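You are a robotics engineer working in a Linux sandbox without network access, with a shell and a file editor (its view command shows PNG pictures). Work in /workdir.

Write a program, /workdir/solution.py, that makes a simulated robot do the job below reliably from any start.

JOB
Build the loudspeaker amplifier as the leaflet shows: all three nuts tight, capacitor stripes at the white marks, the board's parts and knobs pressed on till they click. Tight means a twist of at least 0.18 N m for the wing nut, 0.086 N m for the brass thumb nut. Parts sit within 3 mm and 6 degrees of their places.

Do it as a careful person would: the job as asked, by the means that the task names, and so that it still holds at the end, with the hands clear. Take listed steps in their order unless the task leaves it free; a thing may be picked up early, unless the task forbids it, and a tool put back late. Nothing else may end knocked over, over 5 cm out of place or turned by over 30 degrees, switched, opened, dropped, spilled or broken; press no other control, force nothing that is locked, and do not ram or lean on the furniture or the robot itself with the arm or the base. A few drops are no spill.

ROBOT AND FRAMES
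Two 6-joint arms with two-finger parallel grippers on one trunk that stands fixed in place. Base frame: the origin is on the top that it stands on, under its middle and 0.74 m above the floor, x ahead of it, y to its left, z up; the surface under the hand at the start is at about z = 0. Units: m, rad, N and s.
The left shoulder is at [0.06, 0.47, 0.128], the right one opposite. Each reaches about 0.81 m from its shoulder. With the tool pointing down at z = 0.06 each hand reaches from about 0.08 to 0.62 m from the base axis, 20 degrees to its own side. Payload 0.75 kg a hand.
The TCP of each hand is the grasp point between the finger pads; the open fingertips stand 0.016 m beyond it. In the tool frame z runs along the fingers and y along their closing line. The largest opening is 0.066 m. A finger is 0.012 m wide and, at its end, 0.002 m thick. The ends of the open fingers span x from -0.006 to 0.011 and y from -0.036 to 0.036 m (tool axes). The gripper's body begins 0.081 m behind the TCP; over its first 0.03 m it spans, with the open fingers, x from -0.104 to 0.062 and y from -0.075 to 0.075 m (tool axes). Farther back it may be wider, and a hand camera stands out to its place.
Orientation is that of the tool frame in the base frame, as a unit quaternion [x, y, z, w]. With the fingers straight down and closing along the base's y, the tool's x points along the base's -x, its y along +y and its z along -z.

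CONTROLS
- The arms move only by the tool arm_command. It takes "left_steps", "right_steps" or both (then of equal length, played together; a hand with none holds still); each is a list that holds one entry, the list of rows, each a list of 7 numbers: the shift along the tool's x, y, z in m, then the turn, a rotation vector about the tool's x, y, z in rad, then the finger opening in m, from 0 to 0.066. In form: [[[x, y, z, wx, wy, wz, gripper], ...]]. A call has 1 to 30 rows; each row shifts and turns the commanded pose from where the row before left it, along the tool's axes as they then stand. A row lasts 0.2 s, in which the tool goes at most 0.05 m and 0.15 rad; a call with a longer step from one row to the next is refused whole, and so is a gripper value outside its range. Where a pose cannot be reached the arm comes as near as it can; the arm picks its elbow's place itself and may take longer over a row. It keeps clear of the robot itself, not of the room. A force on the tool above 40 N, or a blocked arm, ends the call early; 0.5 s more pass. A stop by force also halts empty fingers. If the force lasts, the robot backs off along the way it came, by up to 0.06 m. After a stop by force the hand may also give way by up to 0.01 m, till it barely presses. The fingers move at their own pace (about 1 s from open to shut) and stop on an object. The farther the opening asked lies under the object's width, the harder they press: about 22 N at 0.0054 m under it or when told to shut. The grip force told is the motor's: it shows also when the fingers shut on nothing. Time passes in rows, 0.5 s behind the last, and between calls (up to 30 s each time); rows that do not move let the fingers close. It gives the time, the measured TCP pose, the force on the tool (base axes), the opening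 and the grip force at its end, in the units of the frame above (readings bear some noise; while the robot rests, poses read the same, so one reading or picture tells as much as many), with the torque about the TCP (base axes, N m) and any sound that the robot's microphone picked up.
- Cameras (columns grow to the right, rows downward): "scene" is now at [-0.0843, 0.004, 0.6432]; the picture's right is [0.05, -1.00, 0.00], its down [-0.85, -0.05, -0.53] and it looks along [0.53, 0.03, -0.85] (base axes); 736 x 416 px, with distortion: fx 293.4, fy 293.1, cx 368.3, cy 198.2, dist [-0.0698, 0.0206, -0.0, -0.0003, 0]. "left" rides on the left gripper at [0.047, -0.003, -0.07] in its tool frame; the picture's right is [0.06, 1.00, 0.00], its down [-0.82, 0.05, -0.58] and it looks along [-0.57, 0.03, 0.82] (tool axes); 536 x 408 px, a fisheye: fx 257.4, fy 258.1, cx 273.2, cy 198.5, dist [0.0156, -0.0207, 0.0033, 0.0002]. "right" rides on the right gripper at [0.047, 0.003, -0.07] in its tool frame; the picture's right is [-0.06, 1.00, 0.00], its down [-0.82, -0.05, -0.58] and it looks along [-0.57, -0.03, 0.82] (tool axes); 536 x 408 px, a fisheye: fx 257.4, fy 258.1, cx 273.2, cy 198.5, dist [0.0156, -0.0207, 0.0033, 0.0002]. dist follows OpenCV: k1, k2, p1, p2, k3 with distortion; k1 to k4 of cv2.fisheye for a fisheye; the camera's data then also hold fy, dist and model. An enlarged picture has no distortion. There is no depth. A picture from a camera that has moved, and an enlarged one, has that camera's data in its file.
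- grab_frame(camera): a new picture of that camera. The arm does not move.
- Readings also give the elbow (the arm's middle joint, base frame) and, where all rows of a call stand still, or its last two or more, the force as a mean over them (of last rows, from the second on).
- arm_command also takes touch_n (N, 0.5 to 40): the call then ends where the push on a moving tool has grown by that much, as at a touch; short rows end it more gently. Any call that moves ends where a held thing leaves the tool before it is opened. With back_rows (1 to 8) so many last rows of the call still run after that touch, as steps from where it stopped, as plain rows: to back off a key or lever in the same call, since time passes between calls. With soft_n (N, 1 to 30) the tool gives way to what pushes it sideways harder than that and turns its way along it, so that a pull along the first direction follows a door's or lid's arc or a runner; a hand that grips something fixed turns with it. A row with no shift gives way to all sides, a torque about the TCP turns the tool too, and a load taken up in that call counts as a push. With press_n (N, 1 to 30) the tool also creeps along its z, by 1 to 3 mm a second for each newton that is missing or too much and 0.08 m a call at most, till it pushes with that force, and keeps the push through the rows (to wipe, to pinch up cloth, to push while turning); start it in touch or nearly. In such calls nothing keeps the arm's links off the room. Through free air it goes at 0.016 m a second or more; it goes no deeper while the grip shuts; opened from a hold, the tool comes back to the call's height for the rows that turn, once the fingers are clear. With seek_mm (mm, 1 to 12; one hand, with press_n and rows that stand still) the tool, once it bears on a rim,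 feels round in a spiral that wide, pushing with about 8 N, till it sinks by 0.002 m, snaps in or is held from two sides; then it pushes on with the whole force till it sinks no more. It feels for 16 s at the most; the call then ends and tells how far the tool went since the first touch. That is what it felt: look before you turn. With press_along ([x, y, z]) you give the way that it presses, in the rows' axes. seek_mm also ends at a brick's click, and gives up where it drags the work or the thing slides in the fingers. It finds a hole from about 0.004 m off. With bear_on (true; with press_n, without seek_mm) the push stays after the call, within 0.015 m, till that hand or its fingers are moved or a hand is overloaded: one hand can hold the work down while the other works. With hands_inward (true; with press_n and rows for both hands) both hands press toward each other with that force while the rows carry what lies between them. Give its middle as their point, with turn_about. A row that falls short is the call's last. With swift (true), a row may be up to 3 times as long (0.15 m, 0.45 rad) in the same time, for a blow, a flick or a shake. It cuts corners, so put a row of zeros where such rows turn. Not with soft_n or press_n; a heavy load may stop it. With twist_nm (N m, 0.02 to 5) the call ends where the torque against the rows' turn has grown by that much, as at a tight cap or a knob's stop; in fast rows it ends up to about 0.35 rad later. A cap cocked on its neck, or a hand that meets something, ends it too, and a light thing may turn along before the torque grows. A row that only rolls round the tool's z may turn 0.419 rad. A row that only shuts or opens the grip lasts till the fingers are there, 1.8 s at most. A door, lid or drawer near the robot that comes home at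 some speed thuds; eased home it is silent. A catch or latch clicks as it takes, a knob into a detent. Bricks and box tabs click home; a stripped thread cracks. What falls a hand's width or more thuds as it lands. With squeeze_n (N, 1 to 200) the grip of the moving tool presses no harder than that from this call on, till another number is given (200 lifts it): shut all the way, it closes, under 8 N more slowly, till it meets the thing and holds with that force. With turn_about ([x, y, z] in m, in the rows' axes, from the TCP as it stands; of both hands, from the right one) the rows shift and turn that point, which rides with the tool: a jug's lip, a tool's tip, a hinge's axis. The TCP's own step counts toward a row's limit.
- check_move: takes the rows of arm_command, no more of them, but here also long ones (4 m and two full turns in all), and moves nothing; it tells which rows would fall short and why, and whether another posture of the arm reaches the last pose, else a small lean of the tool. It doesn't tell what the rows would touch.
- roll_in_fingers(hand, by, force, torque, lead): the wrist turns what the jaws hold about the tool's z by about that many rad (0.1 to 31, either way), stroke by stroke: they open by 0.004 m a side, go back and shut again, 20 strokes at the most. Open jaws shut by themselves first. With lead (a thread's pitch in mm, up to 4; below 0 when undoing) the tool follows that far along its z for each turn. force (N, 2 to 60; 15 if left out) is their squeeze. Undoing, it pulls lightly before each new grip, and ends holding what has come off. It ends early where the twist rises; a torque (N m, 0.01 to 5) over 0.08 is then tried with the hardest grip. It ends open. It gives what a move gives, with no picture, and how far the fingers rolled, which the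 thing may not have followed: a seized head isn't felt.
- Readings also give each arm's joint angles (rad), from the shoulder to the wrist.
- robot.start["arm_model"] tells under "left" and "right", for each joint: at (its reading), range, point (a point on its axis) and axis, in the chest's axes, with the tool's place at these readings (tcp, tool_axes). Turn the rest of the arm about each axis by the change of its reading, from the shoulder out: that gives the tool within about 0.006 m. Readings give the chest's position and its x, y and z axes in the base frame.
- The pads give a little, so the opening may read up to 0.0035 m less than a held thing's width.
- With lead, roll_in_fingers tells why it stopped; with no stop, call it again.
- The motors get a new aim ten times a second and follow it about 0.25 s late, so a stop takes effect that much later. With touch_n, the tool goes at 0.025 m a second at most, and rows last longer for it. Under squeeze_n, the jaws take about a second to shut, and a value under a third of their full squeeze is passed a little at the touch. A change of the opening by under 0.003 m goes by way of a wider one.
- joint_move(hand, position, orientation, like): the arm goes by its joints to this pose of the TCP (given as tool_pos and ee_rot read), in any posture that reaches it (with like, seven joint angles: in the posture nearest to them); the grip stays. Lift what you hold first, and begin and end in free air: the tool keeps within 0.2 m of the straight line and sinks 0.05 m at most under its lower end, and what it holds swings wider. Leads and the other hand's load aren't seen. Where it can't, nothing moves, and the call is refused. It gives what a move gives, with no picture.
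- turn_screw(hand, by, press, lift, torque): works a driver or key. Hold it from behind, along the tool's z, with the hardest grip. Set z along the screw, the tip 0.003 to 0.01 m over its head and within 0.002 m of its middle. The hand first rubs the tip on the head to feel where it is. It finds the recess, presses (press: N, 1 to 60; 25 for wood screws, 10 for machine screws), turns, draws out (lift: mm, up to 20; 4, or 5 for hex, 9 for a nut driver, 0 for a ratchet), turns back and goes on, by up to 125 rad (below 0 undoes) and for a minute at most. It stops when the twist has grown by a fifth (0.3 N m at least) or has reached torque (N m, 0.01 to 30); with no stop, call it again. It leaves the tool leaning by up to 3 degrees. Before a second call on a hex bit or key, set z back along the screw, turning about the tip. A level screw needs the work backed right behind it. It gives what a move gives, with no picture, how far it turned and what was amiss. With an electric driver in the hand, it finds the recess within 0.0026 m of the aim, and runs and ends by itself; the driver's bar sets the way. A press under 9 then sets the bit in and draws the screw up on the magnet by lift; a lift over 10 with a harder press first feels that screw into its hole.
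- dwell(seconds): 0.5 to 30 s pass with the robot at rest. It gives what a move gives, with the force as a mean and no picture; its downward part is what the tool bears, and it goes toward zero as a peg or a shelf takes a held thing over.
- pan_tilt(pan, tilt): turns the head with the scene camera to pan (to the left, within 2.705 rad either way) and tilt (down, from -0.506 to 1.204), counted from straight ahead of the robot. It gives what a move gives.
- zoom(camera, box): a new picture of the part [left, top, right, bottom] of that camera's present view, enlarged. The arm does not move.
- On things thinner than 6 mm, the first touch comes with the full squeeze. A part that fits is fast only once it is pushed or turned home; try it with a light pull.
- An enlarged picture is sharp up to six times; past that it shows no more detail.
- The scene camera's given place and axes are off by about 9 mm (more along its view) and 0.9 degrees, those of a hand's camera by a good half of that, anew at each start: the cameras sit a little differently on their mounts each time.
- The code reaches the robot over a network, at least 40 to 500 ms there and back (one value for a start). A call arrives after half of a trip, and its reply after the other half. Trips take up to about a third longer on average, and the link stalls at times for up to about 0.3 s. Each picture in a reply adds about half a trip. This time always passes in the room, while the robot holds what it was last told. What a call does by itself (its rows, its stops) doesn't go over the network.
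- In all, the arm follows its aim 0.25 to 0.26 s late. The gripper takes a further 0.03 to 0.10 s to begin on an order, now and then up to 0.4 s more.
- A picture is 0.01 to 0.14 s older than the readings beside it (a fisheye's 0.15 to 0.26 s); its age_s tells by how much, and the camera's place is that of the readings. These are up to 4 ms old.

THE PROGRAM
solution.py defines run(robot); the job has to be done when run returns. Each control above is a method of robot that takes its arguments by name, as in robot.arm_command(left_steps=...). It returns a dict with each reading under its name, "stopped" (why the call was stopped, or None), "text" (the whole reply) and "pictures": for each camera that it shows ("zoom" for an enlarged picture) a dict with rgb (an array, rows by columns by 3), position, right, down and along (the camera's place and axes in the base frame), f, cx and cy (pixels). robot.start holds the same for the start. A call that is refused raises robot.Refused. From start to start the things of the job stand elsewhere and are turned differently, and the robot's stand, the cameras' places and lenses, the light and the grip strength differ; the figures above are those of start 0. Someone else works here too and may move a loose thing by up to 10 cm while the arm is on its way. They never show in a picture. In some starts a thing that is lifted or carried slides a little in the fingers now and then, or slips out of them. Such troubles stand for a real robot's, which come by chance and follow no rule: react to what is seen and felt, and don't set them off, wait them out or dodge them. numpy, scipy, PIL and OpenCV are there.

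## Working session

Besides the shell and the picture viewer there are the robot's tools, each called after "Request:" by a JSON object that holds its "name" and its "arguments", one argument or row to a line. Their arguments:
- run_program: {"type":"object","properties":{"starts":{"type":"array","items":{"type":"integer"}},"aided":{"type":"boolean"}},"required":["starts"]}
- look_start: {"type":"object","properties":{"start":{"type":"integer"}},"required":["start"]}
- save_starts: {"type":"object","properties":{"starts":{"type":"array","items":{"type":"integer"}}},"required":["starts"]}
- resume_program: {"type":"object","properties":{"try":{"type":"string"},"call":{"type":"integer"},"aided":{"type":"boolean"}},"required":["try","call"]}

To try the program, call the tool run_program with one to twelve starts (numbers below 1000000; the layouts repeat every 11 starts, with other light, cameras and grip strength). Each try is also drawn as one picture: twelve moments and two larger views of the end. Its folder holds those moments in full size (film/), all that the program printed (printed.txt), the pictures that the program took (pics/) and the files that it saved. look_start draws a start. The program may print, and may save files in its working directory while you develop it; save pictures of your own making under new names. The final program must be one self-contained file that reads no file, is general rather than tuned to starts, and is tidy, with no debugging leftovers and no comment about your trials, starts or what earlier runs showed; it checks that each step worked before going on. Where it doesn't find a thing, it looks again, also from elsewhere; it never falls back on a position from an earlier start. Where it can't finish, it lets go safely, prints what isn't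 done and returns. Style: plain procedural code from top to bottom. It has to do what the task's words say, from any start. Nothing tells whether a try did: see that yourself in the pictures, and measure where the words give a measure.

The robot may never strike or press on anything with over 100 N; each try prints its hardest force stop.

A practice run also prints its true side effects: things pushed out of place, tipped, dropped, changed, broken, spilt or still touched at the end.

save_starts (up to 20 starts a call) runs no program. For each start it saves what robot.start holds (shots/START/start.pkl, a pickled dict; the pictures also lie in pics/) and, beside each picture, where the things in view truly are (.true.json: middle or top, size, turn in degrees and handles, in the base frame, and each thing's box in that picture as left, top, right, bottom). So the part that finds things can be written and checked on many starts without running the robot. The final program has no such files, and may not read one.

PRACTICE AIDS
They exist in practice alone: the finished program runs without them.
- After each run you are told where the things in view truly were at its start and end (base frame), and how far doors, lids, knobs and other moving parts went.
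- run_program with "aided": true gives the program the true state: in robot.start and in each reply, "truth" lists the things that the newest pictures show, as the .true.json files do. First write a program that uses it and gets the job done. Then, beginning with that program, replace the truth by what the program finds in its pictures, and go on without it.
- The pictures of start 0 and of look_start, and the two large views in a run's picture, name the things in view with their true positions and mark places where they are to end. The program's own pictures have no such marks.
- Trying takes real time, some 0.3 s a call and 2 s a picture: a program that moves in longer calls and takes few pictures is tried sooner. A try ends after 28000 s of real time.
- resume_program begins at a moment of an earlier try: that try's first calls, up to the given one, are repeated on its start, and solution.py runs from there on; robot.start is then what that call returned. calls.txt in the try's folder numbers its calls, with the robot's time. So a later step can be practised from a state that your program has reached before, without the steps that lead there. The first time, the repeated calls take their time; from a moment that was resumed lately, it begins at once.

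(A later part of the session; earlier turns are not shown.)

```bash
cd /workdir && tail -8 src/e_survey.py && cat src/f_arms.py src/g_clearance.py
```

```text
    centre = y[np.convolve(strip, np.ones(int(0.436 / (y[1] - y[0]))), 'same').argmax()]
    foot = x[((paper[:, abs(y - centre) < 0.2].mean(1) > 0.5) & (x > far) | (x > far + 0.04)).argmax()]
    WORLD['leaflets'] = [(foot, centre - 0.218, centre + 0.218), (far + 0.003, middle - 0.88, middle - 0.448)]
    solids = [(paint, moved(WORLD['mat'], corners), radius) for paint, corners, radius in ROOM_BY_THE_MAT] + ROBOT_STAND
    for foot, right, left in np.array(WORLD['leaflets']) / MM:
        solids.append(block('side', *([(x, y, z) for x, y in ((front, right), (950, right), (950, left), (front, left))]
                                      for front, z in ((foot, 0), (foot + 148, 265)))))
    WORLD['obstacles'] = solids


# ---------------------------------------------------------------- the arms

SHOULDERS = {'left': np.array([0.06, 0.47, 0.128]), 'right': np.array([0.06, -0.47, 0.128])}
JOINTS_LOW = np.array([-2.6, -1.1, 0.5, -2.0, 0.3, -2.88])
JOINTS_HIGH = np.array([2.6, 1.17, 2.9, 2.0, 2.14, 2.88])
WIDEST, SHUT = 0.066, 0.0007
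ARMS = {}


def turned(axis, angle):
    c, s, zero = np.cos(angle), np.sin(angle), 0 * angle
    rows = [[c, zero, s], [zero, zero + 1, zero], [-s, zero, c]] if axis == 'y' else [[c, -s, zero], [s, c, zero], [zero, zero, zero + 1]]
    return np.moveaxis(np.array(rows), (0, 1), (-2, -1))


def links(hand, joints):
    """The ideal arm's tool pose, and the places of its upper arm's corner, its elbow and its wrist."""
    q = np.moveaxis(joints, -1, 0)
    upper = turned('z', q[0]) @ turned('y', q[1])
    fore = upper @ turned('y', q[2])
    corner = SHOULDERS[hand] + 0.3 * upper[..., 2]
    elbow = corner + 0.0595 * upper[..., 0]
    wrist = elbow + 0.3 * fore[..., 2]
    pose = np.zeros(joints.shape[:-1] + (4, 4))
    pose[..., :3, :3] = fore @ turned('z', q[3]) @ turned('y', q[4]) @ turned('z', q[5])
    pose[..., :3, 3], pose[..., 3, 3] = wrist + 0.2 * pose[..., :3, 2], 1
    return pose, corner, elbow, wrist


def ideal_joints(hand, pose):
    """The ideal arm's joint angles for a tool pose; out of reach, those of the arm stretched towards it."""
    x, y, z = np.moveaxis(pose[..., :3, 3] - 0.2 * pose[..., :3, 2] - SHOULDERS[hand], -1, 0)
    upper, kink = np.hypot(0.0595, 0.3), np.arctan2(0.0595, 0.3)
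    bend = np.arccos(np.clip((x * x + y * y + z * z - upper ** 2 - 0.09) / (0.6 * upper), -1, 1))
    waist = np.arctan2(y, x)
    shoulder = np.arctan2(np.hypot(x, y), z) - np.arctan2(0.3 * np.sin(bend), upper + 0.3 * np.cos(bend)) - kink
    rest = np.swapaxes(turned('z', waist) @ turned('y', shoulder + bend + kink), -1, -2) @ pose[..., :3, :3]
    return np.stack([waist, shoulder, bend + kink, np.arctan2(rest[..., 1, 2], rest[..., 0, 2]),
                     np.arccos(np.clip(rest[..., 2, 2], -1, 1)), np.arctan2(rest[..., 2, 1], -rest[..., 2, 0])], -1)


def tool_pose(hand, joints=None):
    """Where the fingers truly are at these joint readings (or at the latest ones)."""
    arm = ARMS[hand]
    return arm['base'] @ links(hand, (arm['joints'] if joints is None else joints) + arm['offsets'])[0] @ arm['tool']


def joints_for(hand, pose):
    arm = ARMS[hand]
    return ideal_joints(hand, inv(arm['base']) @ pose @ inv(arm['tool'])) - arm['offsets']


def within_limits(hand, joints):
    true = joints + ARMS[hand]['offsets']
    return ((true > JOINTS_LOW) & (true < JOINTS_HIGH)).all(-1)


def read_pose(reply, hand):
    return frame(Rotation.from_quat(reply[hand + '_ee_rot']).as_matrix(), reply[hand + '_tool_pos'])


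def take_readings(reply):
    for hand, arm in ARMS.items():
        if hand + '_tool_pos' in reply:
            arm.update(joints=ideal_joints(hand, read_pose(reply, hand)), width=reply[hand + '_width'])


def call(control, **arguments):
    try:
        reply = getattr(WORLD['robot'], control)(**arguments)
    except WORLD['robot'].Refused as refusal:
        raise RuntimeError(str(refusal))
    take_readings(reply)
    WORLD['clicked'] |= any(sound in str(reply.get('heard')) for sound in ('snap', 'click'))
    note_call(control, arguments, reply)  # DBG
    return reply


def aim_for(hand, joints, way):
    """The pose to command so that joints which sag and drag, having last moved this way, end at these readings."""
    reach = 0.3 * np.sin(joints[1]) + 0.06 * np.cos(joints[1]) + 0.3 * np.sin(joints[1] + joints[2]) - 0.4
    sag = np.array([0, -6 - 60 * reach, 1 + 35 * reach, 0, -2, 0])
    drag = np.array([2.5, 11 + 20 * reach, 7, 2.8, 3.2, 3.2])
    return links(hand, joints + (sag + way * drag) / 1000)[0]


def row_between(start, end, opening):
    step = inv(start) @ end
    return [*map(float, step[:3, 3]), *map(float, rotation_vector(step)), float(opening)]


def send(hand, rows, **options):
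    """Runs rows on one arm, and keeps track of the pose that it is told to hold."""
    arm = ARMS[hand]
    reply = call('arm_command', **{hand + '_steps': [rows]}, **options)
    for row in rows:
        arm['aim'] = arm['aim'] @ frame(rotation(row[3:6]), row[:3])
    if reply['stopped'] or 'press_n' in options:
        arm.update(aim=links(hand, arm['joints'])[0], way=np.zeros(6), loaded=True)
    return reply


def follow(hand, path, rest=0, bearing=False):
    """Moves through joint readings, a row for each, and then rests so many rows. With bearing, it may end against something."""
    arm = ARMS[hand]
    for first in range(0, len(path), 26):
        part = np.vstack([arm['joints'], path[first:first + 26]])
        if not arm['loaded']:
            arm['aim'] = aim_for(hand, part[0], arm['way'])
        aim, rows, arm['loaded'] = arm['aim'], [], bearing
        for index in range(1, len(part)):
            change = part[min(index + 2, len(part) - 1)] - part[max(index - 3, 0)]
            arm['way'] = np.sign(change) * (abs(change) > 0.0005)
            goal = aim_for(hand, part[index], arm['way'])
            rows.append(row_between(aim, goal, arm['opening']))
            aim = goal
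        rows += [row_between(aim, aim, arm['opening'])] * (rest if first + 26 >= len(path) else 0)
        stopped = send(hand, split_rows(rows))['stopped']
        if stopped:
            raise RuntimeError(stopped)


def split_rows(rows):
    """Divides the rows that are longer than a row may be."""
    short = []
    for *step, opening in rows:
        parts = int(max(norm(step[:3]) / 0.049, norm(step[3:]) / 0.149)) + 1
        short += [[value / parts for value in step] + [opening]] * parts
    return short[:30]


def glide(hand, goal, speed=0.05, rest=0, bearing=False):
    """Moves the tool along a straight line."""
    start = tool_pose(hand)
    twist = twist_between(start, goal)
    count = int(max(norm(twist[:3]) / (0.2 * speed), norm(twist[3:]) / 0.1)) + 1
    poses = np.array([nudged(start, twist * (index + 1) / count) for index in range(count)])
    follow(hand, joints_for(hand, poses), rest, bearing)


def by_wrist(hand, joints, point, miss):
    """The readings at which the wrist alone has moved a point of the tool by a miss (x, y and turn about the vertical)."""
    poses = tool_pose(hand, joints + 1e-4 * np.eye(7, 6)[3:])
    slopes = [np.r_[(moved(pose, point) - moved(poses[3], point))[:2], twist_between(poses[3], pose)[5]] for pose in poses[:3]]
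    return joints + np.r_[0, 0, 0, 1e-4 * np.linalg.lstsq(np.transpose(slopes), miss, rcond=0.02)[0]]


def miss_of(pose, goal, point):
    return np.r_[moved(goal, point) - moved(pose, point), twist_between(pose, goal)[5]]


def lower_onto(hand, goal, point, heights, tolerance):
    """Comes down on a pose from these heights, so that a point of the tool (in its frame) ends on its place.

    The large joints stick when they turn back, so they only go down, and the wrist makes up for the miss sideways.
    """
    arm = ARMS[hand]
    glide(hand, raised(goal, heights[0]), 0.025)
    glide(hand, raised(goal, heights[1]), 0.012)
    for index, height in enumerate([*heights[2:], 0, 0, 0, 0]):
        miss = miss_of(tool_pose(hand), goal, point)
        note('lower', -miss * 1000)  # DBG
        drop = min(miss[2] + height, 0) * (miss[2] + height < -1.2 * MM)
        if index >= len(heights) - 1 and not drop and norm(miss[:2]) < tolerance and abs(miss[3]) < 0.012:
            break
        joints = joints_for(hand, raised(tool_pose(hand), drop))
        joints = by_wrist(hand, joints, point, miss[[0, 1, 3]])
        follow(hand, np.linspace(arm['joints'], joints, int(-drop / (2 * MM)) + 2)[1:])


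def roll(hand, angle, count, **options):
    """Turns the hand about its own axis in so many rows; with no angle, it stands still."""
    return send(hand, [[0.0] * 5 + [float(angle / count), float(ARMS[hand]['opening'])]] * count, **options)


def press(hand, force, count, **options):
    """Pushes straight down with a force (N) for so many rows."""
    return roll(hand, 0, count, press_n=force, press_along=[-float(value) for value in tool_pose(hand)[2, :3]], **options)


def steer(hand, path, **options):
    """Commands joint readings, a row for each, with no allowance for drag; at the present ones, that takes the load off."""
    arm = ARMS[hand]
    aims = [arm['aim']] + [aim_for(hand, joints, 0) for joints in path]
    arm.update(way=np.zeros(6), loaded=True)
    return send(hand, split_rows([row_between(start, end, arm['opening']) for start, end in zip(aims, aims[1:])]), **options)


def set_grip(hand, opening):
    ARMS[hand]['opening'] = min(opening, WIDEST)
    return roll(hand, 0, 2)


def raised(pose, height):
    return shift(z=height) @ pose


# ---------------------------------------------------------------- keeping clear

def body_balls():
    """Balls (x, y, z, radius in the tool frame) round the gripper's body, with a margin."""
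    balls = [(x, y, -93, 20) for x in (-17, 17) for y in np.linspace(-63, 63, 7)]
    balls += [(x, y, z, 19) for x, z in ((-103, -115), (-85, -122), (-68, -132), (-45, -125)) for y in (-12, 12)]
    return np.array(balls + [(51, 0, -89, 17), (-12, 0, -125, 36), (0, 0, -165, 34), (0, 0, -200, 36)]) * MM


def finger_balls():
    """Balls that fill one finger, with y counted from its tip's inner face."""
    balls = []
    for z in (15.3, 12.5, 9, 4.5, -1.5, -9, -18, -30):
        inner, outer = 0.1 * (16 - z), 1.4 + 0.45 * (16 - z)
        low, high, radius = -1.9 - 0.365 * (16 - z), 8.05 + 0.195 * (16 - z), (outer - inner) / 2
        count = int((high - low - 2 * radius) / (radius + 2)) + 2
        balls += [(x, inner + radius, z, radius) for x in np.linspace(low + radius, high - radius, count)]
    return np.array(balls + [(x, 20, z, 14) for x in (-16, 0, 16) for z in (-50, -68)]) * MM


BODY_BALLS, FINGER_BALLS = body_balls(), finger_balls()
FAR = 0.033


def hand_balls(opening, held=None):
    fingers = FINGER_BALLS + [0, opening / 2, 0, 0]
    balls = [BODY_BALLS, fingers, fingers * [1, -1, 1, 1]]
    if held:
        shape = SHAPES[held['kind']]
        points = moved(held['grip'], shape['point'][::len(shape['point']) // 50])
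        balls.append(np.c_[points, np.zeros(len(points))])
    return np.vstack(balls)


def bulk(thing):
    """Solids, in the base frame, that enclose a loose thing."""
    kind, pose = thing['kind'], thing['pose']
    solids = [solid for solid in SOLIDS[kind] if solid[1][:, 2].max() > 0.005 or solid[1][:, 2].min() < 0]
    if kind != 'board':
        low, high = SHAPES[kind]['low'] / MM, SHAPES[kind]['high'] / MM
        upright_round = (PARTS[kind][2] == 0 or kind == 'capacitor') and abs(pose[2, 2]) > 0.99
        solids = [box('side', 0, 0, *(high - low)[:2], low[2], high[2], high[1] * upright_round)]
    return [(paint, moved(pose, corners), radius) for paint, corners, radius in solids]


def room(but=None, margin=2.5 * MM):
    """All that a hand could hit, grown by a margin; fingertips may graze the surfaces that things rest on."""
    solids = [box('side', 300, 0, 2000, 2000, -100, 0)] + WORLD['obstacles']
    solids += [(paint, moved(WORLD[kind], corners), radius) for kind in FIXTURES[1:] for paint, corners, radius in SOLIDS[kind]]
    solids += [solid for thing in WORLD['things'] if thing is not but and thing['pose'] is not None for solid in bulk(thing)]
    shape = shape_of(solids, None)
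    offset = shape['offset'] + margin
    offset[:, 1] -= margin + 1.3 * MM
    return dict(shape, offset=offset, radius=np.where(shape['radius'] > 0, shape['radius'] + margin, 10.0))


def gaps(hand, joints, balls, space):
    """For each posture and each ball of the hand and the arm: its centre and its distance from the nearest solid, up to FAR."""
    arm = ARMS[hand]
    pose, corner, elbow, wrist = links(hand, joints + arm['offsets'])
    pose = arm['base'] @ pose @ arm['tool']
    limbs = [SHOULDERS[hand] + (corner - SHOULDERS[hand]) * share for share in (0.6, 0.8, 1)]
    limbs += [elbow + (wrist - elbow) * share for share in np.linspace(0, 0.85, 6)]
    centres = np.concatenate([balls[:, :3] @ np.swapaxes(pose[:, :3, :3], 1, 2) + pose[:, None, :3, 3],
                              moved(arm['base'], np.stack(limbs, 1))], 1).astype(np.float32)
    radii = np.r_[balls[:, 3], np.full(len(limbs), 0.042)]
    reach = np.tile(radii.astype(np.float32), len(joints)) + FAR
    order = np.argsort(centres[..., 2].ravel() - reach)
    (x, y, z), reach = centres.reshape(-1, 3)[order].T.copy(), reach[order]
    bottom, distance = z - reach, reach.copy()
    for normal, offset, middle, radius, corners in zip(*(space[key] for key in ('normal', 'offset', 'middle', 'radius', 'corners'))):
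        low, high = corners.min(0), corners.max(0)
        end = np.searchsorted(bottom, np.float32(high[2]))
        use = np.nonzero((abs(x[:end] - np.float32(low[0] + high[0]) / 2) < reach[:end] + np.float32(high[0] - low[0]) / 2)
                         & (abs(y[:end] - np.float32(low[1] + high[1]) / 2) < reach[:end] + np.float32(high[1] - low[1]) / 2))[0]
        away = (normal @ [x[use], y[use], z[use]] - offset[:, None]).max(0)
        distance[use] = np.minimum(distance[use], np.maximum(away, np.hypot(x[use] - middle[0], y[use] - middle[1]) - radius))
    distance[order] = distance.copy()
    return centres, distance.reshape(len(joints), -1) - radii


def sweep(hand, corners, pace=0.033):
    """Joint readings along straight lines between postures, so close that the tool moves at most pace at a time."""
    path = []
    for start, end in zip(corners, corners[1:]):
        poses = links(hand, np.linspace(start, end, 9))[0]
        travel = norm(np.diff(poses[:, :3, 3], axis=0), axis=1).max()
        turn = norm(np.diff(poses[:, :3, :3], axis=0), axis=(1, 2)).max() / np.sqrt(2)
        path += list(np.linspace(start, end, int(8 * max(travel, turn * 0.27) / pace) + 2)[1:])


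def route(hand, goal):
    """Postures by way of which the arm gets to the goal with room to spare, or None."""
    arm = ARMS[hand]
    start, space = arm['joints'], room(arm['held'], 0.0)
    balls = hand_balls(max(arm['opening'], arm['width']), arm['held'])
    lifts = [np.array([0, shoulder, elbow, 0, 0, 0]) for shoulder, elbow in
             ((0, 0), (-0.05, 0), (0, -0.15), (-0.12, 0), (0.1, -0.4), (-0.22, 0), (0.25, -0.7), (-0.35, 0), (-0.4, 0.3))]
    ways = [[start, goal]] + [[start, start + lifts[a], goal + lifts[b], goal]
                              for a, b in sorted(np.ndindex(len(lifts), len(lifts)), key=sum)[1:]]
    rest = joints_for(hand, rest_pose(hand))
    ways += [[start, start + lifts[a], rest, goal + lifts[b], goal] for a in (3, 4) for b in (3, 4)]
    best, best_slack = None, -0.012
    for way in ways:
        if any(arm['offsets'][2] + corner[2] < 0.3 for corner in way[1:-1]) or arm['offsets'][2] + goal[2] < 0.21:
            continue
        centres, gap = gaps(hand, np.vstack([start, sweep(hand, way, 0.016)]), balls, space)
        needed = np.minimum(*(gap[end] - 0.002 + 0.3 * norm(centres - centres[end], axis=2) for end in (0, -1)))
        slack = (gap - np.minimum(needed, 0.02)).min()
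        if slack > best_slack:
            best, best_slack = way, slack
        if slack >= 0:
            break
    note('route', hand, best and len(best), round(best_slack * 1000, 1))  # DBG
    return best


def rest_pose(hand):
    side = np.sign(SHOULDERS[hand][1])
    return shift(0.28, 0.43 * side, 0.31) @ about_y(np.pi)


def travel(hand, pose, rest=1):
    """Takes the tool through free air to a pose; the other arm makes way first."""
    for other in ARMS:
        if other != hand:
            park(other)
    drive(hand, pose, rest)


def park(hand):
    if norm(tool_pose(hand)[:3, 3] - rest_pose(hand)[:3, 3]) > 0.03:
        drive(hand, rest_pose(hand), 0)


def drive(hand, pose, rest):
    way = route(hand, joints_for(hand, pose))
    if way is None:
        raise RuntimeError('there is no clear way for the arm')
    follow(hand, sweep(hand, way), rest)
```

```bash
cd /workdir && cat src/i_plan.py src/k_job.py
```

```text
# ---------------------------------------------------------------- choosing a hand, a grip and a place

# In the leaflet's order: what carries the part, its seats there, and how far above a seat it meets its guide (mm).
STEPS = {
    'pad': ('chassis', [(*BOLT, PLATE)], 47),
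    'transformer': ('chassis', [(*BOLT, 11)], 44),
    'disc': ('chassis', [(*BOLT, 41)], 14),
    'wing nut': ('chassis', [(*BOLT, 44)], 11),
    'spacer': ('chassis', [(BOARD_MIDDLE + x, y, PLATE) for x, y in STUDS], 23),
    'board': ('chassis', [(BOARD_MIDDLE, 0, 22)], 11),
    'thumb nut': ('board', [(x, y, 0) for x, y in STUDS[:2]], 9),
    'capacitor': ('board', CAPACITOR_SEATS, 6),
    'sink': ('board', [SINK_SEAT], 6),
    'card': ('board', [CARD_SEAT], 6),
    'fuse': ('board', [FUSE_SEAT], 6),
    'red knob': ('board', KNOB_SEATS[:1], 10),
    'black knob': ('board', KNOB_SEATS[1:], 10),
}

# Where the pads hold a part, its widths for closing lines spaced evenly round it, and how low the fingertips may reach (mm).
GRIPS = {
    'pad': ((0, 0, 0), [56], -0.8),
    'transformer': ((0, 0, 14), [58.5], 2),
    'disc': ((0, 0, 0), [44], -0.8),
    'wing nut': ((0, 0, 6.7), [13, 32] * 2, 1.2),
    'spacer': ((0, 0, 6.5), [12], 1.2),
    'board': ((-2, 2, 9), [21.7, 15.5] * 2, 4),
    'thumb nut': ((0, 0, 7.5), [16], 2),
    'capacitor': ((0, 0, 17), [22] * 12, 2),
    'fuse': ((0, 0, 7), [4.7, 18.8] * 2, 1.2),
    'card': ((0, 0, 16), [5.6, 38] * 2, 2),
    'sink': ((0, 0, 17), [14, 36] * 2, 2),
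    'red knob': ((0, 0, 8.5), [17.7], 2),
    'black knob': ((0, 0, 8.5), [17.7], 2),
}
# For each nut: its thread's pitch (mm), the turn of a stroke (rad), and two readings of the twist (N m, with the wrist's
# friction): the one to stop at, and the least that shows it tight when the fingers slip on it before that.
NUTS = {'wing nut': (1.0, np.pi, 0.34, 0.28), 'thumb nut': (0.7, 4.2, 0.24, 0.125)}
PAD_POINT = np.array([3, 0, 12]) * MM
HOVER = 0.03
PLAY = 0.009
MOVE_COST = 1.5


def free_seats(kind):
    """The seats for this kind that are still empty, in the frame of what carries them."""
    taken = [thing['seat'] for thing in WORLD['things'] if thing['kind'] == kind and thing['done']]
    return [shift(*np.array(place) * MM) for place in STEPS[kind][1]
            if all(norm(seat[:2, 3] - np.array(place[:2]) * MM) > MM for seat in taken)]


def grasps(kind):
    """The ways to hold a part: the tool's poses in the part's frame, and the widths between the fingers."""
    point, widths, floor = GRIPS[kind]
    poses, spans = [], []
    for index, pitch in ((index, pitch) for index in range(len(widths)) for pitch in np.radians(np.arange(-180, 180, 5))):
        pose = about_y(np.pi + pitch) @ shift(*-PAD_POINT)
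        tips = moved(pose, [(-1.9 * MM, 0, 0.016), (8.05 * MM, 0, 0.016)]) / MM + [0, 0, point[2]]
        depth = max(widths[(index + len(widths) // 4) % len(widths)] / 2 - 0.8, 0)
        back = -np.sign(np.sin(pitch)) * min(0, depth - (-np.sign(np.sin(pitch)) * tips[:, 0]).max())
        up = max(0, floor - tips[:, 2].min()) - max(0, tips[:, 2].max() + 1 - SHAPES[kind]['high'][2] / MM) * (abs(pitch) > 1.6)
        poses.append(shift(*np.array(point) * MM) @ about_z(2 * np.pi * index / len(widths)) @ shift(back * MM, 0, up * MM) @ pose)
        spans.append(widths[index] * MM)
    return np.array(poses), np.array(spans)


def reach_costs(hand, poses, holds, rise=HOVER, wrist=0.0):
    """How awkward each grasp of a part in each pose is for an arm, the room left aside; infinite where it can't be done."""
    upright = np.einsum('pk,gkc->pgc', poses[:, 2, :3], holds[:, :3, :3])
    where = np.nonzero((abs(upright[..., 1]) < 0.3) & (upright[..., 2] < 0) & (upright[..., 0] > -0.86) & (upright[..., 0] < 0.72))
    tools = poses[where[0]] @ holds[where[1]]
    cost = 0.4 * upright[where][:, 0] ** 2 + 10 * upright[where][:, 1] ** 2
    for height in (0, rise):
        joints = joints_for(hand, raised(tools, height)) + ARMS[hand]['offsets']
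        spare = np.minimum(joints - JOINTS_LOW, JOINTS_HIGH - joints)
        cost += np.where(spare.min(1) > 0, 3 * (np.maximum(0.25 - spare, 0) ** 2).sum(1), np.inf)
    costs = np.full(upright.shape[:2], np.inf, np.float32)
    costs[where] = cost + 0.03 * joints[:, 3] ** 2 + 0.005 * (joints[:, 5] - wrist) ** 2
    return costs


def mind_room(hand, costs, poses, holds, openings, space):
    """Adds to the costs of grasps for lack of room."""
    for opening in set(openings):
        where = np.nonzero(np.isfinite(costs) & (openings == opening))
        if len(where[0]):
            balls = hand_balls(min(opening, WIDEST))
            gap = gaps(hand, joints_for(hand, poses[where[0]] @ holds[where[1]]), balls, space)[1]
            body = np.minimum(gap[:, :len(BODY_BALLS)].min(1), gap[:, len(balls):].min(1))
            beside = gap[:, :len(balls)][:, balls[:, 2] < 0.005].min(1)
            lack = np.maximum(1 - body / 0.012, 0) + 0.4 * np.maximum(1 - beside / 0.005, 0) + np.maximum(-gap.min(1) / (0.7 * MM), 0)
            costs[where] += np.where(gap.min(1) > -3 * MM, lack, np.inf)


def free_spots(size, space):
    """Level spots with room for a part of this size: some that both arms get near, and some that are wide open."""
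    spots = np.mgrid[0.06:0.52:0.015, -0.34:0.44:0.015, 0:1].reshape(3, -1).T
    spots = spots[in_work_area(spots)]
    spots[:, 2] = [level_at(spot) for spot in spots]
    clear = np.maximum((np.einsum('spc,nc->nsp', space['normal'][:, 2:], spots) - space['offset'][:, 2:]).max(2),
                       norm(spots[:, None, :2] - space['middle'][:, :2], axis=2) - space['radius'])
    clear = np.where(space['offset'][:, 1] > spots[:, 2:] + MM, clear, 1.0).min(1) - size
    strain = np.array([norm((spots - shoulder)[:, :2], axis=1) for shoulder in SHOULDERS.values()])
    merit = np.minimum(clear, 0.03) + 0.1 * np.minimum(norm(spots[:, :2], axis=1), 0.22)
    chosen = []
    for count, excess in ((10, strain.max(0) - 0.54), (13, abs(strain[0] - 0.4) - 0.05), (16, abs(strain[1] - 0.4) - 0.05)):
        for index in np.argsort(0.3 * np.maximum(excess, 0) - merit):
            if len(chosen) < count and clear[index] > 0.006 and all(norm(spots[index] - spot) > 0.045 for spot in chosen):
                if all(abs(level_at(spots[index] + polar(size + 0.004, way, 0)) - spots[index, 2]) < MM for way in range(0, 360, 45)):
                    chosen.append(spots[index])
    return chosen


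def resting_ways(kind):
    """The ways in which a part can be set down for a new grip; a round one lies with its y level."""
    ways = []
    for way in rest_poses(kind, 0.0):
        if way[2, 2] > 0.5:
            ways += [way @ spin for spin in spins(kind)]
        elif way[2, 2] > -0.5 and kind != 'wing nut':
            ways += [way @ about_z(roll) for roll in ((np.pi / 2, -np.pi / 2) if is_round(kind) else (0,))]
    return np.array(ways)


def is_round(kind):
    return len(set(GRIPS[kind][1])) == 1


def spins(kind):
    """The turns about its axis that leave a part looking the same."""
    count = PARTS[kind][2] or 24
    return [about_z(2 * np.pi * index / count) for index in range(count)]


def seat_costs(hand, kind, goals, holds, openings, space):
    """How awkward each grasp is for putting the part on each seat."""
    lean = np.arccos(np.clip(-holds[:, 2, 2], -1, 1))
    entry = STEPS[kind][2] * MM
    goals = raised(goals, entry / 2 if kind in NUTS else 0.002 if kind in ('pad', 'disc') else 0.0)
    costs = reach_costs(hand, goals, holds, entry + 0.02, -2.0 * (kind in NUTS))
    costs += 25 * lean if kind in NUTS else 9 * lean ** 2 + 0.5 * (openings > 0.02) if kind == 'fuse' else 1.5 * lean ** 2
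    mind_room(hand, costs, goals, holds, openings, space)
    return costs


def plan(thing, holder=None):
    """The next move for a part: straight to a seat, or to a resting place from which it gets there in the fewest moves.

    For a part that a hand holds already, the move starts from that grip; after two fumbles, it has to be set down first.
    After many tries, chance has a say in the grasp.
    """
    kind, space = thing['kind'], room(thing)
    pose = tool_pose(holder) @ thing['grip'] if holder else thing['pose']
    holds, widths = grasps(kind)
    lying = is_round(kind) and abs(pose[2, 2]) < 0.7
    rolled = about_z(np.arctan2(-thing['grip'][1, 0], thing['grip'][1, 1]) if holder and is_round(kind) else
                     np.arctan2(pose[2, 1], pose[2, 0]) if lying else 0.0)
    ends = [np.eye(4)] + [shift(z=0.012) @ about_y(np.pi)] * int(kind == 'spacer' and lying)
    starts, ways = np.array([pose @ rolled @ end @ spin for end in ends for spin in spins(kind)]), resting_ways(kind)
    if kind == 'capacitor' or holder:
        holds, starts, ways = rolled @ holds, starts @ inv(rolled), ways @ inv(rolled)
    if holder:
        holds, widths = np.vstack([holds, inv(thing['grip'])[None]]), np.r_[widths, thing['width']]
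        taking = np.full((len(ARMS), 1, len(holds)), np.inf)
        taking[list(ARMS).index(holder), 0, -1] = 0
    else:
        taking = np.array([reach_costs(hand, starts, holds) for hand in ARMS])
        for hand, costs in zip(ARMS, taking):
            mind_room(hand, costs, starts, holds, widths + PLAY, space)
        taking += WORLD['dice'].uniform(0, 0.3 * np.clip(thing['tries'] - 3, 0, 5), taking.shape)
    seats = [seat @ spin for seat in free_seats(kind) for spin in spins('thumb nut' if kind in NUTS else kind)]
    goals = pose_of(STEPS[kind][0]) @ np.array(seats)
    seating = np.array([seat_costs(hand, kind, goals, holds, widths + 0.7 * PLAY, space) for hand in ARMS])
    if holder and thing['fumbles'] > 1:
        seating[..., -1] = np.inf
    spots = free_spots(SHAPES[kind]['size'], space) if (taking + seating.min(1)[:, None]).min() > MOVE_COST else []
    slots = [slot @ spin for slot in tray_seats(kind) for spin in spins(kind)
             if spots and kind == 'fuse' and thing['fumbles'] < 3 and not near(things_in_place(thing), slot[:3, 3], 0.008)]
    rests = np.array([shift(*spot) @ way for spot in spots for way in ways] + slots).reshape(-1, 4, 4)
    resting = np.array([reach_costs(hand, rests, holds) for hand in ARMS])
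    checked = np.zeros(len(rests), bool)
    while True:
        onward, ahead = seating.min(1), np.full(len(rests), np.inf, np.float32)
        for _ in range(3 if spots else 0):
            ahead = np.minimum(ahead, MOVE_COST + (resting + onward[:, None]).min((0, 2)))
            onward = np.minimum(onward, (resting + ahead[:, None]).min(1))
        total = taking + onward[:, None]
        if np.isinf(total.min()):
            note('no plan', kind, pose[:3, 3].round(3), np.isfinite(taking).sum((1, 2)), np.isfinite(seating).sum((1, 2)), len(spots))  # DBG
            return dict(cost=np.inf)
        arm, start, hold = np.unravel_index(total.argmin(), total.shape)
        move = dict(thing=thing, hand=list(ARMS)[arm], cost=float(total.min()), width=widths[hold], start=starts[start], hold=holds[hold])
        if seating[arm, :, hold].min() <= onward[arm, hold]:
            return dict(move, seat=seats[seating[arm, :, hold].argmin()], goal=goals[seating[arm, :, hold].argmin()])
        rest = (resting[arm, :, hold] + ahead).argmin()
        if checked[rest]:
            return dict(move, seat=None, goal=rests[rest], slot=rest >= len(rests) - len(slots))
        there = slice(rest - rest % len(ways), rest - rest % len(ways) + len(ways))
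        for hand, costs in zip(ARMS, resting):
            mind_room(hand, costs[there], rests[there], holds, widths + PLAY, space)
        checked[there] = True


# ---------------------------------------------------------------- the job

def make_fast(thing):
    """Looks at a part that has been put on its seat, and counts it done or goes on with it."""
    hand, kind = thing['hand'], thing['kind']
    over = WORLD['chassis'] @ thing['over']
    if norm((tool_pose(hand) - over)[:3, 3]) > 0.012:
        travel(hand, over, 2)
    seat, height = look_at_seated(hand, thing)
    if height is None:
        thing.update(pose=None, last=seat, seat=None)
        raise RuntimeError(f'the {kind} has not stayed on its seat')
    if thing['fast'] > 1 or height < ((3.0 if thing['fast'] else -9) if kind in NUTS else 8 if thing['fast'] else 5) * MM:
        thing['done'] = True
    elif kind in NUTS:
        screw_down(hand, thing, seat, min(max(height, 0), entry_of(kind, thing['seat']) - 4 * MM))
    else:
        note('NOT FAST', kind)  # DBG
        thing.update(pose=raised(seat, height), seat=None)


def advance(kind):
    """Takes the next step towards filling a seat for this kind of part."""
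    checkpoint('advance ' + kind)  # DBG
    TN[:] = [kind.split()[0] if 'knob' not in kind else 'knob']  # DBG
    holder = next((hand for hand, arm in ARMS.items() if arm['held']), None)
    begun = [thing for thing in WORLD['things'] if thing['seat'] is not None and not thing['done']]
    known = [thing for thing in loose_things(kind) if thing['pose'] is not None]
    if begun:
        return make_fast(begun[0])
    if holder:
        move = plan(ARMS[holder]['held'], holder)
    elif known:
        move = min((plan(thing) for thing in known), key=lambda move: move['cost'])
    else:
        return hunt(loose_things(kind)[0])
    if np.isinf(move['cost']):
        if holder:
            lay_down(holder)
        for thing in known:
            WORLD['misses'].append((kind, thing['pose']))
            thing.update(pose=None, last=thing['pose'])
        raise RuntimeError(f'no hand gets at the {kind}')
    note('MOVE', kind, move['hand'], move['cost'], 'seat' if move['seat'] is not None else 'rest', move['goal'][:3, 3], 'lean', np.degrees(np.arccos(-move['hold'][2, 2])), 'w', move['width'], holder)  # DBG
    if kind == 'board' and move['seat'] is not None and not holder:
        travel(move['hand'], raised(move['goal'] @ move['hold'], HOVER), 2)
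        look_at_seat(move['hand'], 'chassis', move['seat'])
    if holder or take(move):
        set_down(move) if move['seat'] is None else put_on(move)


def recover():
    """After a trouble: lets go of what shouldn't be held, lifts the hands clear and looks over the bench."""
    for hand, arm in ARMS.items():
        thing = arm['held']
        if thing:
            set_grip(hand, arm['opening'])
        if thing and (arm['width'] < SHUT or thing['seat'] is not None):
            arm['held'], thing['last'] = None, tool_pose(hand)
            thing['pose'] = None if thing['seat'] is None else pose_of(STEPS[thing['kind']][0]) @ thing['seat']
        if tool_pose(hand)[2, 3] < 0.11:
            withdraw(hand, 0.0 if arm['held'] else max(arm['opening'], arm['width'] + 0.7 * PLAY))
    look_over()
    for thing in loose_things('spacer'):
        for seat in free_seats('spacer') if thing['pose'] is not None else []:
            if norm((WORLD['chassis'] @ seat - thing['pose'])[:2, 3]) < 4 * MM and abs(thing['pose'][2, 2]) > 0.9:
                thing.update(pose=WORLD['chassis'] @ seat, seat=seat, done=True)


def build():
    """Goes through the leaflet's steps, and gives up on one only after many troubles."""
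    for kind in STEPS:
        troubles, upset = 0, False
        for _ in range(30 * PARTS[kind][0]):
            if not free_seats(kind):
                break
            try:
                if upset:
                    recover()
                upset = False
                advance(kind)
            except RuntimeError as trouble:
                note('TROUBLE', kind, trouble)  # DBG
                troubles, upset = troubles + 1, True
                if troubles > 3 + PARTS[kind][0] and give_up(kind): break  # DBG
                if troubles > 6 + 2 * PARTS[kind][0]:
                    raise
            except Exception: troubles, upset = troubles + 1, crashed(troubles)  # DBG
            if overtime(): return  # DBG
        else:
            raise RuntimeError(f'the {kind} does not go on')


def stand_clear():
    for hand, arm in ARMS.items():
        if arm['held'] and arm['width'] > SHUT and arm['held']['seat'] is None:
            lay_down(hand)
        elif tool_pose(hand)[2, 3] < 0.11:
            withdraw(hand, max(arm['opening'], arm['width'] + 0.7 * PLAY))
        park(hand)


def run(robot):
    wake(robot)
    try:
        survey()
        for hand in ARMS:
            find_mount(hand)
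            calibrate(hand)
        build()
    except RuntimeError as trouble:
        print('Stopped:', trouble)
    checkpoint('end')  # DBG
    try:
        stand_clear()
    except RuntimeError as trouble:
        print('The hands could not be parked:', trouble)
    missing = [kind for kind in STEPS if free_seats(kind)]
    print('Not done: ' + ', '.join(missing) if missing else 'The amplifier is built.')
```

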